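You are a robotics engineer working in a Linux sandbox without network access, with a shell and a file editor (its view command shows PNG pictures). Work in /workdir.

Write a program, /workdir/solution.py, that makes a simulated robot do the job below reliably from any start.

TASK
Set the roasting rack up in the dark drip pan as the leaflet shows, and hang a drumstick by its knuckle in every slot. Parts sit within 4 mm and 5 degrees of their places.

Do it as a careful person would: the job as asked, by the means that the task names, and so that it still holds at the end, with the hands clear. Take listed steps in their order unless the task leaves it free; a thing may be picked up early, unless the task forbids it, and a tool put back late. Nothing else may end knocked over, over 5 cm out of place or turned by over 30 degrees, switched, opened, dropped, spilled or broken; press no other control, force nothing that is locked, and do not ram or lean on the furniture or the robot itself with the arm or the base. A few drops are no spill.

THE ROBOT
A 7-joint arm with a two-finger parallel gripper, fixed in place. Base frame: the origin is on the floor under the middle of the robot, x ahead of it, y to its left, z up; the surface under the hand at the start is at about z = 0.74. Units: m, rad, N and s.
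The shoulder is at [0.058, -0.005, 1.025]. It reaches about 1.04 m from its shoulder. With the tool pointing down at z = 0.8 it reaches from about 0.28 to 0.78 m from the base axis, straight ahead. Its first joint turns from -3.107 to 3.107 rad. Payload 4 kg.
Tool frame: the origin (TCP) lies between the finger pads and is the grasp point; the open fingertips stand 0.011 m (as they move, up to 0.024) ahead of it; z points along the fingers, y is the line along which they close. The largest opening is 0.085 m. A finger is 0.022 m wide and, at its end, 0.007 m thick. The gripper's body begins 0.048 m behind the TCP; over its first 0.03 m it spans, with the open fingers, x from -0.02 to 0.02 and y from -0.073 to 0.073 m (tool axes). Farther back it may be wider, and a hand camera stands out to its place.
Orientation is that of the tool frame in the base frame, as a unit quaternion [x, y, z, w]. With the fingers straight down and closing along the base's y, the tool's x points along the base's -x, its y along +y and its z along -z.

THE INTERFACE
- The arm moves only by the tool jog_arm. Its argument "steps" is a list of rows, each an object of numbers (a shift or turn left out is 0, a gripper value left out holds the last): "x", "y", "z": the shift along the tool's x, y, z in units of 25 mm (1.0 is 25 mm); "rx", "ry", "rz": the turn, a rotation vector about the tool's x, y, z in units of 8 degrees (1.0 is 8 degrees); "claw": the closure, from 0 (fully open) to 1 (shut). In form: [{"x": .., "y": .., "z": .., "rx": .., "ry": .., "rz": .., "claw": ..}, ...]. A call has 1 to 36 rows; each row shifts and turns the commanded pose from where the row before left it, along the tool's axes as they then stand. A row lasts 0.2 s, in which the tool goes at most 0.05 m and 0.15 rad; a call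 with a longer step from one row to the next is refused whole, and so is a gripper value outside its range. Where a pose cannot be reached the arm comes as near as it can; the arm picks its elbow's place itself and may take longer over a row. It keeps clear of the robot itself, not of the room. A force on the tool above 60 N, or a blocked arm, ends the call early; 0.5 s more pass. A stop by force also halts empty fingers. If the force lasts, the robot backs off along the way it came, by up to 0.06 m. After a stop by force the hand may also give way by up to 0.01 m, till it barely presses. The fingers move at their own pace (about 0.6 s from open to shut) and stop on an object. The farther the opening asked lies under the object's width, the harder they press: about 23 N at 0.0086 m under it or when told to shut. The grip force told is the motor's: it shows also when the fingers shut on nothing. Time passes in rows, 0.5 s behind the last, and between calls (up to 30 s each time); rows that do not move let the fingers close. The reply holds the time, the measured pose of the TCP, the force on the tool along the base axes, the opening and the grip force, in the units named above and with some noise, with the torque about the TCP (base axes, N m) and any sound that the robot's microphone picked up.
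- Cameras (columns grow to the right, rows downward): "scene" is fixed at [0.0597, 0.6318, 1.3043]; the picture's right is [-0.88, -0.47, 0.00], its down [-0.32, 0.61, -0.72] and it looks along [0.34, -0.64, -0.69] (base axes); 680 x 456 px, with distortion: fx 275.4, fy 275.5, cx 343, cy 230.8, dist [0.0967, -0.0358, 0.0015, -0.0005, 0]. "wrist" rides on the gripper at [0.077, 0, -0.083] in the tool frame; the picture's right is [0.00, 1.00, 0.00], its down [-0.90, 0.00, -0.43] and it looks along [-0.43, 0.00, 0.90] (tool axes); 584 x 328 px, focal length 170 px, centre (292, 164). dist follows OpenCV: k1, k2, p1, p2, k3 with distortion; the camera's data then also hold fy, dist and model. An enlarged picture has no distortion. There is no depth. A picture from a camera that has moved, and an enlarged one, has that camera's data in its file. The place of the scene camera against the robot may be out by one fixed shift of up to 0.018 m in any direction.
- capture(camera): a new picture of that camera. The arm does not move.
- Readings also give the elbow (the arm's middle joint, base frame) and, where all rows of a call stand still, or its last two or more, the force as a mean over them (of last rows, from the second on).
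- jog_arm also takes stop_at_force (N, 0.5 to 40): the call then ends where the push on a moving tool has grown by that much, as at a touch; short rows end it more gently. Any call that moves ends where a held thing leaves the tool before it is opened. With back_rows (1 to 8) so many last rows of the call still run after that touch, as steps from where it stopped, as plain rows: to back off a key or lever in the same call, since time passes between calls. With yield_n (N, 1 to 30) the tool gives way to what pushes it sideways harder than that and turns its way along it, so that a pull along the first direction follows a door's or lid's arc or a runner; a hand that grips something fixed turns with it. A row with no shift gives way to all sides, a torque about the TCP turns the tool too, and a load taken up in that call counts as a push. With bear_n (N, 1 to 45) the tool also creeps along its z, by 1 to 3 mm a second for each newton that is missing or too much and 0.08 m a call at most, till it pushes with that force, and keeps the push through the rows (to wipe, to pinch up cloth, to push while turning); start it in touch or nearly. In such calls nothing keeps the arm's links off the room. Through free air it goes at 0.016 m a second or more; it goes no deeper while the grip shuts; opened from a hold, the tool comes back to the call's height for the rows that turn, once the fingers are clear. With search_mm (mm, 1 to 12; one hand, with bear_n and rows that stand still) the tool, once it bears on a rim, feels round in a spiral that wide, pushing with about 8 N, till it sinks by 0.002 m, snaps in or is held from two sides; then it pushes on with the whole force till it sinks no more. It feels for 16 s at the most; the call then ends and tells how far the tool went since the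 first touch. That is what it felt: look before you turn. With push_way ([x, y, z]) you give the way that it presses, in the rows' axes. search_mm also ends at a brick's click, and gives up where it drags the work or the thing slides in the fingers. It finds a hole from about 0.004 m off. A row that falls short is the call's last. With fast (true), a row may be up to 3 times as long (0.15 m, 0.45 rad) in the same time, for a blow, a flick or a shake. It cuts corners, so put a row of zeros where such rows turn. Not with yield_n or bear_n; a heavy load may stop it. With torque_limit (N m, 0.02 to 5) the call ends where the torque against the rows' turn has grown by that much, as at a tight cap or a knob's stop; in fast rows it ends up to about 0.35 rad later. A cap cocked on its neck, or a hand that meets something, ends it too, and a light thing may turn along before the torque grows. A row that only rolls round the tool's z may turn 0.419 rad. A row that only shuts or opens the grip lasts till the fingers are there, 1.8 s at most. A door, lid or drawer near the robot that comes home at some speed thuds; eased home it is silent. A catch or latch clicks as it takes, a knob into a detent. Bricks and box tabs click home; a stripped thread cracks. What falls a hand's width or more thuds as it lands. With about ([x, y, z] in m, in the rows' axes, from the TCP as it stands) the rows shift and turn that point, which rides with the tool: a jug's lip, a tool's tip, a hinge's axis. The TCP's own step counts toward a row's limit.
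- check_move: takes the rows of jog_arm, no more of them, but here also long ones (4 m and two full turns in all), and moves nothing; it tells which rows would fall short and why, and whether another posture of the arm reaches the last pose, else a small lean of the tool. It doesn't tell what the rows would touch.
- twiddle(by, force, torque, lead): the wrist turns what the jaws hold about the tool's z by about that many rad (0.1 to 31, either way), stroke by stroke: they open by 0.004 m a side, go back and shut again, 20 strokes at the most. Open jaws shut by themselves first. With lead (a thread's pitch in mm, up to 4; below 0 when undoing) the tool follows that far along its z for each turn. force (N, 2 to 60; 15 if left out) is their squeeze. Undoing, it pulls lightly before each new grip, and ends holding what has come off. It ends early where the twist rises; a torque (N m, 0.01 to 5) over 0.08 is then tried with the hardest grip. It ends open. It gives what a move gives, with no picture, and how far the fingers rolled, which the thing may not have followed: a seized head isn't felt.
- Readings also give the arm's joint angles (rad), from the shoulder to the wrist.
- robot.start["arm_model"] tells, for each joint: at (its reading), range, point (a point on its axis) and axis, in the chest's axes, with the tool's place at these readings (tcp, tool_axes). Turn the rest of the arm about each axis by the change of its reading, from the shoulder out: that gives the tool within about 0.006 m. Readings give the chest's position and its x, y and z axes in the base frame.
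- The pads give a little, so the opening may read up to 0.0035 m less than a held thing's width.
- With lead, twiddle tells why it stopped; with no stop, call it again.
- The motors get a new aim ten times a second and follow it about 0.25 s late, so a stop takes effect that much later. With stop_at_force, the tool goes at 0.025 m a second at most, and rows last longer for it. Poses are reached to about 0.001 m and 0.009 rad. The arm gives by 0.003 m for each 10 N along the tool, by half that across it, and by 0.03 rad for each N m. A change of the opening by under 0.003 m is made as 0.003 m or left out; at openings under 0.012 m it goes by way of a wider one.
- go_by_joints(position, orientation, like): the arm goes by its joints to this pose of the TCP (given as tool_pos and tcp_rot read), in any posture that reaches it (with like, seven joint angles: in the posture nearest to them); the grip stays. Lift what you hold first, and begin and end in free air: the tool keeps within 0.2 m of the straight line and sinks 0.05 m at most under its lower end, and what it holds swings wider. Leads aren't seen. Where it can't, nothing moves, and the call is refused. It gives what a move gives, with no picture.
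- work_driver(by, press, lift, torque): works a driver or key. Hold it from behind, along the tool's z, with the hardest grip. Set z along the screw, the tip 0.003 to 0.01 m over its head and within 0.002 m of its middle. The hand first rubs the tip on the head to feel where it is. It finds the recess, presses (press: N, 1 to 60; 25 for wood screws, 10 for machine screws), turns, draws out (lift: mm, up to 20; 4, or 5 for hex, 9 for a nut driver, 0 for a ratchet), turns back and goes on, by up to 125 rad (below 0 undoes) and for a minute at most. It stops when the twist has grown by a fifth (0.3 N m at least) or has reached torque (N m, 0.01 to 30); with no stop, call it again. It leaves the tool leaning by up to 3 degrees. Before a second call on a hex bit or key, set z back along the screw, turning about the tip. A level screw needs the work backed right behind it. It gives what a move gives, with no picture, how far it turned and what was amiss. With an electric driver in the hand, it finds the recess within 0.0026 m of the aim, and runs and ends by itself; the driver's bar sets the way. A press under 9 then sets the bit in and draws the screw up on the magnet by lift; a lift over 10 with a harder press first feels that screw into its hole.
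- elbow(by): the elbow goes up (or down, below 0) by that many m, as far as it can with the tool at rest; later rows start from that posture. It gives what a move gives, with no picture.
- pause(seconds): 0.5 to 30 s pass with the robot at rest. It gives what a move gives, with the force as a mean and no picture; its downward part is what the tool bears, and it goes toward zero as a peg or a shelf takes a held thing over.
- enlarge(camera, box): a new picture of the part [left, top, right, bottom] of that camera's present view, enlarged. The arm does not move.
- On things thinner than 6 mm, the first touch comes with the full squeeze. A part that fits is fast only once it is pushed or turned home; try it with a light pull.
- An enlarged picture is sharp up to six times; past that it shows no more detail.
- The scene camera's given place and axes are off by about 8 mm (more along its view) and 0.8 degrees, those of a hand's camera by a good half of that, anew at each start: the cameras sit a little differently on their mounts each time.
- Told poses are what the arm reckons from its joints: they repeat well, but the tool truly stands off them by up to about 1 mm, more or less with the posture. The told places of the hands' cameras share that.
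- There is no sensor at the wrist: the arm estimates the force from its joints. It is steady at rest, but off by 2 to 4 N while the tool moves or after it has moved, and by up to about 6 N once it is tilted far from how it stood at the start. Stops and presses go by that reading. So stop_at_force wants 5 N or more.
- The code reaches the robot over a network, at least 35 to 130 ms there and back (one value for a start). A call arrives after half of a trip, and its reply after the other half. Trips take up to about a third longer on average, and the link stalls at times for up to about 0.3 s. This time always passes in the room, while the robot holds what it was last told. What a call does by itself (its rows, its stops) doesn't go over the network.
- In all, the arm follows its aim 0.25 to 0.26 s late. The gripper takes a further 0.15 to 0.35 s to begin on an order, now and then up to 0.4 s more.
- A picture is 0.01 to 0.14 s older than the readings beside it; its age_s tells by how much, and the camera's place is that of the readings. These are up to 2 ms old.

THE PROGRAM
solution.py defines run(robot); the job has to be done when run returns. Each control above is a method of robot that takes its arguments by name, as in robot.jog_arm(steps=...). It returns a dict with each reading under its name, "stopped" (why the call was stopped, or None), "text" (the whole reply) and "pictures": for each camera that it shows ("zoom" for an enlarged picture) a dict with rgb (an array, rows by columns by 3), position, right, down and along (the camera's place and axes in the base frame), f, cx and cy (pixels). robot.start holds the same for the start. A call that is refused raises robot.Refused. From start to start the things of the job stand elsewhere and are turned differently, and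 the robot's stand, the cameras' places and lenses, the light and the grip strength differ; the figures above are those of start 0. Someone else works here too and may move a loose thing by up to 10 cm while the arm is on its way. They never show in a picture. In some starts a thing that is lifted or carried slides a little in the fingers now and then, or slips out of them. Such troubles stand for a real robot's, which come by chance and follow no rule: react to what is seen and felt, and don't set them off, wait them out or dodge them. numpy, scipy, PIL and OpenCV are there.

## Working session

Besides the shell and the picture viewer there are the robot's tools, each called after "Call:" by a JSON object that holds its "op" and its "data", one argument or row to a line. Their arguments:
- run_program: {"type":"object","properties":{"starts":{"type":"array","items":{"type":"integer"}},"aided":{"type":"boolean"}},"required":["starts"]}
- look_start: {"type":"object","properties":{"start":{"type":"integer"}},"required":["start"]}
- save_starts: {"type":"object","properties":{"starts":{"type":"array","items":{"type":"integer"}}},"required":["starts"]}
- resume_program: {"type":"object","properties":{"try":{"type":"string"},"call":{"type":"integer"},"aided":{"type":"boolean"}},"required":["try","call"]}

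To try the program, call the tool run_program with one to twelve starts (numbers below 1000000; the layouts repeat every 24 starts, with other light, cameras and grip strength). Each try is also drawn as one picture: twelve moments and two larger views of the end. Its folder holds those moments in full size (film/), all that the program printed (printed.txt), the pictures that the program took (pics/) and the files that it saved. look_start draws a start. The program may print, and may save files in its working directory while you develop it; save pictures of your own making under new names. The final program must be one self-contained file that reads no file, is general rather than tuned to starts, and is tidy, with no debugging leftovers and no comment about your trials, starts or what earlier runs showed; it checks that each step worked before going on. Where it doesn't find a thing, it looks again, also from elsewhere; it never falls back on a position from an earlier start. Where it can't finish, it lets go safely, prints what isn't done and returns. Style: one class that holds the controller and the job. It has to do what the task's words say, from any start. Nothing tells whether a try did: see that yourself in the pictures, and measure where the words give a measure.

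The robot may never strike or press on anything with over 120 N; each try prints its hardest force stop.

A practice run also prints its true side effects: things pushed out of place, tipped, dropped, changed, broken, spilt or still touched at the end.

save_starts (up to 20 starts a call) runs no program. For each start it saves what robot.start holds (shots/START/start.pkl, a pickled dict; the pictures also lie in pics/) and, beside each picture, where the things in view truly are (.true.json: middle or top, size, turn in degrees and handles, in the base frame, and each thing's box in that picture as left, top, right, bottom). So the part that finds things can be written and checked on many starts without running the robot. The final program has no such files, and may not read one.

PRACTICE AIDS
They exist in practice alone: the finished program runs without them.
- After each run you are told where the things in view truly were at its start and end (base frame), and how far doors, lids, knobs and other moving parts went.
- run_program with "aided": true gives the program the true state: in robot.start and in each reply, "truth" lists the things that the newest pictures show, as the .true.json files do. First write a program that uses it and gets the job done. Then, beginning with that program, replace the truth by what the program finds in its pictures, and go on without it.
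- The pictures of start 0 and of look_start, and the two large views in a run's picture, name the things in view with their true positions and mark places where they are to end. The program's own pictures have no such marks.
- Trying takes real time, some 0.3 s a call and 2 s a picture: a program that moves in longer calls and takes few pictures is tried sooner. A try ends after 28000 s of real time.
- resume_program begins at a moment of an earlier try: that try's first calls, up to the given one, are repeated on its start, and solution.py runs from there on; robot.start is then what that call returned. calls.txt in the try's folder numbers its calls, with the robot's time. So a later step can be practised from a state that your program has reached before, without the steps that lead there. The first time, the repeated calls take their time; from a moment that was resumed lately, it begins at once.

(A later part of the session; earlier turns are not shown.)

Call:
{"op": "run_program", "data": {
  "starts": [25,29,31,27,24,34],
  "aided": true
}}

```text
start 25: the program ran to its end; ended at 410 s after 179 calls; force stops 0; side effects: none; picture: runs/025_start25/film.png
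truly, at the start (base frame, m): dark drip pan middle [0.494, 0.274, 0.767], turned -43.0 degrees; steel leg frame middle [0.742, 0.027, 0.824], turned -43.0 degrees; steel leg frame middle [0.797, 0.085, 0.824], turned -43.0 degrees; slotted steel plate middle [0.208, 0.582, 0.764], turned -106.0 degrees; chicken drumstick middle [0.277, 0.325, 0.77], turned 50.0 degrees; chicken drumstick middle [0.33, 0.375, 0.77], turned 47.0 degrees; chicken drumstick middle [0.378, 0.428, 0.77], turned 43.0 degrees; chicken drumstick middle [0.435, 0.484, 0.77], turned 46.0 degrees; chicken drumstick middle [0.563, 0.06, 0.77], turned -137.0 degrees; chicken drumstick middle [0.605, 0.117, 0.77], turned -131.0 degrees; chicken drumstick middle [0.664, 0.169, 0.77], turned -134.0 degrees; chicken drumstick middle [0.711, 0.222, 0.77], turned -129.0 degrees; green cutting board middle [0.494, 0.274, 0.746], turned -43.0 degrees; frame stand middle [0.771, 0.057, 0.767], turned -43.0 degrees
truly, at the end (base frame, m): dark drip pan middle [0.494, 0.273, 0.767], turned -43.0 degrees; steel leg frame middle [0.578, 0.364, 0.823], turned -43.0 degrees; steel leg frame middle [0.411, 0.184, 0.822], turned 137.0 degrees; slotted steel plate middle [0.495, 0.274, 0.891], turned -43.0 degrees; chicken drumstick middle [0.259, 0.308, 0.77], turned 50.0 degrees; chicken drumstick middle [0.33, 0.376, 0.77], turned 47.0 degrees; chicken drumstick middle [0.378, 0.428, 0.77], turned 43.0 degrees; chicken drumstick middle [0.435, 0.484, 0.77], turned 46.0 degrees; chicken drumstick middle [0.563, 0.06, 0.77], turned -137.0 degrees; chicken drumstick middle [0.605, 0.117, 0.77], turned -131.0 degrees; chicken drumstick middle [0.664, 0.169, 0.77], turned -134.0 degrees; chicken drumstick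 middle [0.711, 0.222, 0.77], turned -129.0 degrees; green cutting board middle [0.494, 0.274, 0.746], turned -43.0 degrees; frame stand middle [0.771, 0.057, 0.767], turned -43.0 degrees
drop [-45.  39.  72.] 177 | far:  | drop [-108.   -5.   39.] 2 | plate:  | OK

start 29: the program ran to its end; ended at 131 s after 65 calls; force stops 0; side effects: none; picture: runs/025_start29/film.png
truly, at the start (base frame, m): dark drip pan middle [0.523, 0.24, 0.767], turned -46.0 degrees; steel leg frame middle [0.759, -0.019, 0.824], turned -46.0 degrees; steel leg frame middle [0.816, 0.036, 0.824], turned -46.0 degrees; slotted steel plate middle [0.245, 0.497, 0.764], turned -28.0 degrees; chicken drumstick middle [0.309, 0.302, 0.77], turned 47.0 degrees; chicken drumstick middle [0.365, 0.349, 0.77], turned 44.0 degrees; chicken drumstick middle [0.415, 0.399, 0.77], turned 40.0 degrees; chicken drumstick middle [0.474, 0.452, 0.77], turned 43.0 degrees; chicken drumstick middle [0.582, 0.023, 0.77], turned -140.0 degrees; chicken drumstick middle [0.626, 0.077, 0.77], turned -134.0 degrees; chicken drumstick middle [0.687, 0.127, 0.77], turned -136.0 degrees; chicken drumstick middle [0.737, 0.177, 0.77], turned -132.0 degrees; frame stand middle [0.789, 0.01, 0.767], turned -46.0 degrees; green cutting board middle [0.523, 0.24, 0.746], turned -46.0 degrees
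truly, at the end (base frame, m): dark drip pan middle [0.523, 0.24, 0.767], turned -46.0 degrees; steel leg frame middle [0.759, -0.019, 0.824], turned -46.0 degrees; steel leg frame middle [0.816, 0.036, 0.824], turned -46.0 degrees; slotted steel plate middle [0.245, 0.497, 0.764], turned -28.0 degrees; chicken drumstick middle [0.309, 0.302, 0.77], turned 47.0 degrees; chicken drumstick middle [0.365, 0.349, 0.77], turned 44.0 degrees; chicken drumstick middle [0.415, 0.399, 0.77], turned 40.0 degrees; chicken drumstick middle [0.474, 0.452, 0.77], turned 43.0 degrees; chicken drumstick middle [0.582, 0.023, 0.77], turned -140.0 degrees; chicken drumstick middle [0.626, 0.077, 0.77], turned -134.0 degrees; chicken drumstick middle [0.687, 0.127, 0.77], turned -136.0 degrees; chicken drumstick middle [0.737, 0.177, 0.77], turned -132.0 degrees; green cutting board middle [0.523, 0.24, 0.746], turned -46.0 degrees
pan: the pan isn't in sight | pan: the pan isn't in sight | pan: the pan isn't in sight | pan: the pan isn't in sight | pan: the pan isn't in sight | FAILED

start 31: the program ran to its end; ended at 118 s after 65 calls; force stops 0; side effects: none; picture: runs/025_start31/film.png
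truly, at the start (base frame, m): dark drip pan middle [0.551, 0.304, 0.767], turned -46.0 degrees; steel leg frame middle [0.788, 0.046, 0.824], turned -46.0 degrees; steel leg frame middle [0.845, 0.102, 0.824], turned -46.0 degrees; slotted steel plate middle [0.219, 0.561, 0.764], turned -138.0 degrees; chicken drumstick middle [0.336, 0.365, 0.77], turned 48.0 degrees; chicken drumstick middle [0.392, 0.412, 0.77], turned 45.0 degrees; chicken drumstick middle [0.442, 0.463, 0.77], turned 40.0 degrees; chicken drumstick middle [0.501, 0.516, 0.77], turned 44.0 degrees; chicken drumstick middle [0.611, 0.088, 0.77], turned -140.0 degrees; chicken drumstick middle [0.655, 0.142, 0.77], turned -134.0 degrees; chicken drumstick middle [0.716, 0.192, 0.77], turned -136.0 degrees; chicken drumstick middle [0.766, 0.242, 0.77], turned -132.0 degrees; herb rub tin middle [-0.019, 0.78, 0.752], turned -34.0 degrees
truly, at the end (base frame, m): dark drip pan middle [0.551, 0.304, 0.767], turned -46.0 degrees; steel leg frame middle [0.788, 0.046, 0.824], turned -46.0 degrees; steel leg frame middle [0.845, 0.102, 0.824], turned -46.0 degrees; slotted steel plate middle [0.219, 0.561, 0.764], turned -138.0 degrees; chicken drumstick middle [0.336, 0.365, 0.77], turned 48.0 degrees; chicken drumstick middle [0.392, 0.412, 0.77], turned 45.0 degrees; chicken drumstick middle [0.442, 0.463, 0.77], turned 40.0 degrees; chicken drumstick middle [0.501, 0.516, 0.77], turned 44.0 degrees; chicken drumstick middle [0.611, 0.088, 0.77], turned -140.0 degrees; chicken drumstick middle [0.655, 0.142, 0.77], turned -134.0 degrees; chicken drumstick middle [0.716, 0.192, 0.77], turned -136.0 degrees; chicken drumstick middle [0.766, 0.242, 0.77], turned -132.0 degrees; green cutting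 board middle [0.551, 0.304, 0.746], turned -46.0 degrees
pan: the pan isn't in sight | pan: the pan isn't in sight | pan: the pan isn't in sight | pan: the pan isn't in sight | pan: the pan isn't in sight | FAILED

start 27: the program ran to its end; ended at 680 s after 266 calls; force stops 0; side effects: none; picture: runs/025_start27/film.png
truly, at the start (base frame, m): dark drip pan middle [0.549, 0.345, 0.767], turned -46.0 degrees; steel leg frame middle [0.783, 0.085, 0.824], turned -46.0 degrees; steel leg frame middle [0.841, 0.14, 0.824], turned -46.0 degrees; slotted steel plate middle [0.223, 0.649, 0.764], turned -52.0 degrees; chicken drumstick middle [0.334, 0.408, 0.77], turned 47.0 degrees; chicken drumstick middle [0.391, 0.455, 0.77], turned 44.0 degrees; chicken drumstick middle [0.441, 0.505, 0.77], turned 40.0 degrees; chicken drumstick middle [0.501, 0.558, 0.77], turned 43.0 degrees; chicken drumstick middle [0.606, 0.128, 0.77], turned -141.0 degrees; chicken drumstick middle [0.651, 0.182, 0.77], turned -135.0 degrees; chicken drumstick middle [0.712, 0.231, 0.77], turned -137.0 degrees; chicken drumstick middle [0.763, 0.281, 0.77], turned -132.0 degrees
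truly, at the end (base frame, m): dark drip pan middle [0.549, 0.345, 0.767], turned -46.0 degrees; steel leg frame middle [0.685, 0.407, 0.767], turned -35.0 degrees; steel leg frame middle [0.634, 0.419, 0.822], turned -46.0 degrees; slotted steel plate middle [0.223, 0.649, 0.764], turned -52.0 degrees; chicken drumstick middle [0.334, 0.408, 0.77], turned 47.0 degrees; chicken drumstick middle [0.391, 0.455, 0.77], turned 44.0 degrees; chicken drumstick middle [0.441, 0.505, 0.77], turned 40.0 degrees; chicken drumstick middle [0.501, 0.558, 0.77], turned 43.0 degrees; chicken drumstick middle [0.606, 0.128, 0.77], turned -141.0 degrees; chicken drumstick middle [0.651, 0.182, 0.77], turned -135.0 degrees; chicken drumstick middle [0.712, 0.231, 0.77], turned -137.0 degrees; chicken drumstick middle [0.763, 0.281, 0.77], turned -132.0 degrees; green cutting board middle [0.549, 0.345, 0.746], turned -46.0 degrees
far: the pan or a frame in it isn't in sight | far: the pan or a frame in it isn't in sight | far: no frame is in reach | far: no frame is in reach | far: no frame is in reach | FAILED

start 24: the program ran to its end; ended at 239 s after 106 calls; force stops 0; side effects: none; picture: runs/025_start24/film.png
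truly, at the start (base frame, m): dark drip pan middle [0.513, 0.179, 0.767], turned -45.0 degrees; steel leg frame middle [0.751, -0.078, 0.824], turned -45.0 degrees; steel leg frame middle [0.808, -0.022, 0.824], turned -45.0 degrees; slotted steel plate middle [0.221, 0.439, 0.764], turned -60.0 degrees; chicken drumstick middle [0.298, 0.239, 0.77], turned 48.0 degrees; chicken drumstick middle [0.354, 0.287, 0.77], turned 45.0 degrees; chicken drumstick middle [0.403, 0.337, 0.77], turned 40.0 degrees; chicken drumstick middle [0.463, 0.391, 0.77], turned 44.0 degrees; chicken drumstick middle [0.573, -0.037, 0.77], turned -140.0 degrees; chicken drumstick middle [0.617, 0.017, 0.77], turned -134.0 degrees; chicken drumstick middle [0.678, 0.067, 0.77], turned -136.0 degrees; chicken drumstick middle [0.728, 0.118, 0.77], turned -131.0 degrees; green cutting board middle [0.513, 0.179, 0.746], turned -45.0 degrees
truly, at the end (base frame, m): dark drip pan middle [0.513, 0.179, 0.767], turned -45.0 degrees; steel leg frame middle [0.751, -0.078, 0.824], turned -45.0 degrees; steel leg frame middle [0.52, 0.181, 0.759], turned 132.0 degrees; slotted steel plate middle [0.221, 0.439, 0.764], turned -60.0 degrees; chicken drumstick middle [0.298, 0.239, 0.77], turned 48.0 degrees; chicken drumstick middle [0.354, 0.287, 0.77], turned 45.0 degrees; chicken drumstick middle [0.403, 0.337, 0.77], turned 40.0 degrees; chicken drumstick middle [0.463, 0.391, 0.77], turned 44.0 degrees; chicken drumstick middle [0.573, -0.037, 0.77], turned -140.0 degrees; chicken drumstick middle [0.617, 0.017, 0.77], turned -134.0 degrees; chicken drumstick middle [0.669, 0.06, 0.77], turned -137.0 degrees; chicken drumstick middle [0.728, 0.118, 0.77], turned -130.0 degrees; green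 cutting board middle [0.513, 0.179, 0.746], turned -45.0 degrees; drumstick rack leaflet middle [0.725, 0.387, 0.873], turned -42.0 degrees; frame stand middle [0.78, -0.049, 0.767], turned -45.0 degrees
drop [212. 110.  32.] 117 | far:  | far: it lay badly and has been laid down anew | far: there is no free way | far: there is no free way | far: there is no free way | FAILED

start 34: the program ran to its end; ended at 405 s after 212 calls; force stops 0; side effects: none; picture: runs/025_start34/film.png
truly, at the start (base frame, m): dark drip pan middle [0.545, 0.216, 0.767], turned -44.0 degrees; steel leg frame middle [0.789, -0.035, 0.824], turned -44.0 degrees; steel leg frame middle [0.845, 0.023, 0.824], turned -44.0 degrees; slotted steel plate middle [0.231, 0.513, 0.764], turned -23.0 degrees; chicken drumstick middle [0.328, 0.27, 0.77], turned 49.0 degrees; chicken drumstick middle [0.383, 0.319, 0.77], turned 46.0 degrees; chicken drumstick middle [0.431, 0.371, 0.77], turned 42.0 degrees; chicken drumstick middle [0.489, 0.426, 0.77], turned 45.0 degrees; chicken drumstick middle [0.611, 0.001, 0.77], turned -138.0 degrees; chicken drumstick middle [0.653, 0.057, 0.77], turned -132.0 degrees; chicken drumstick middle [0.713, 0.108, 0.77], turned -135.0 degrees; chicken drumstick middle [0.761, 0.16, 0.77], turned -130.0 degrees; green cutting board middle [0.545, 0.216, 0.746], turned -44.0 degrees
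truly, at the end (base frame, m): dark drip pan middle [0.548, 0.22, 0.767], turned -43.0 degrees; steel leg frame middle [0.465, 0.131, 0.822], turned -43.0 degrees; steel leg frame middle [0.631, 0.31, 0.822], turned -43.0 degrees; slotted steel plate middle [0.549, 0.223, 0.89], turned -43.0 degrees; chicken drumstick middle [0.328, 0.27, 0.77], turned 49.0 degrees; chicken drumstick middle [0.383, 0.319, 0.77], turned 46.0 degrees; chicken drumstick middle [0.431, 0.371, 0.77], turned 42.0 degrees; chicken drumstick middle [0.489, 0.426, 0.77], turned 45.0 degrees; chicken drumstick middle [0.611, 0.001, 0.77], turned -138.0 degrees; chicken drumstick middle [0.653, 0.057, 0.77], turned -132.0 degrees; chicken drumstick middle [0.713, 0.108, 0.77], turned -135.0 degrees; chicken drumstick middle [0.761, 0.16, 0.77], turned -130.0 degrees; green cutting board middle [0.545, 0.216, 0.746], turned -44.0 degrees; frame stand middle [0.818, -0.005, 0.767], turned -44.0 degrees; drumstick rack leaflet middle [0.789, 0.465, 0.873], turned -51.0 degrees
drop [90. 67. 20.] 77 | near:  | drop [-135.    0.   40.] 10 | plate:  | OK
```

```bash
cd /workdir; ls dev runs | head -120; wc dev/*.py
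```

```text
dev:
arm.py
base.py
cal.py
core.py
dry.py
ed.py
end.py
ev.sh
ex1.py
exh.py
ff.py
fp.py
geo.py
inh.py
job.py
job_v1.bak
job_v2.bak
kin.py
kn.py
ky.py
lab.py
log.py
mk.py
mont.py
mounts.pkl
multi.py
off.py
p1.py
p2.py
p3.py
plan_test.py
proto.py
see.py
shapes.py
show.py
sl.py
sp.py
sp2.py
sp3.py
sp4.py
st.py
t_drop.py
vis.py

runs:
002_start0
003_start9
004_start9
005_start9
006_start9
007_start9
008_start9
009_start9
010_start9
011_start2
012_start0
012_start1
012_start4
013_start0
013_start1
013_start4
014_start1
015_start0
015_start4
015_start5
015_start6
015_start7
016_start7
017_start7
018_start7
019_start7
020_start7
021_start0
021_start1
021_start2
021_start3
021_start4
021_start5
022_start0
022_start3
022_start4
022_start5
022_start6
022_start8
023_start0
023_start4
024_start24
024_start25
024_start26
024_start28
024_start29
024_start30
024_start31
024_start32
024_start33
025_start24
025_start25
025_start27
025_start29
025_start31
025_start34
   147   1217   8138 dev/arm.py
    42    118   1987 dev/base.py
     8     27    330 dev/cal.py
   162    957   6976 dev/core.py
    68    308   4254 dev/dry.py
    13     44    632 dev/ed.py
    10     80    866 dev/end.py
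    37    109   2007 dev/ex1.py
    10     35    624 dev/exh.py
    28    102   1674 dev/ff.py
    25    109   1604 dev/fp.py
    75    245   1807 dev/geo.py
    31    116   1813 dev/inh.py
   785   5272  44371 dev/job.py
    34     96   1723 dev/kin.py
    21     89   1431 dev/kn.py
    12     55    707 dev/ky.py
    33    120   1930 dev/lab.py
   102    504   6995 dev/log.py
    10     31    608 dev/mk.py
    12     42    570 dev/mont.py
    13     31    506 dev/multi.py
     4     25    334 dev/off.py
   183    626  12171 dev/p1.py
   217    746  15019 dev/p2.py
   211    710  14048 dev/p3.py
    32    107   1851 dev/plan_test.py
    97    298   5732 dev/proto.py
    32    181   2051 dev/see.py
   159   1182   8205 dev/shapes.py
     6     14    274 dev/show.py
    16     74   1052 dev/sl.py
    23    121   1517 dev/sp.py
     9     28    420 dev/sp2.py
    13     62    845 dev/sp3.py
     8     41    519 dev/sp4.py
    13     47    748 dev/st.py
    20     79   1325 dev/t_drop.py
   208   1429  10395 dev/vis.py
  2929  15477 168059 total
```

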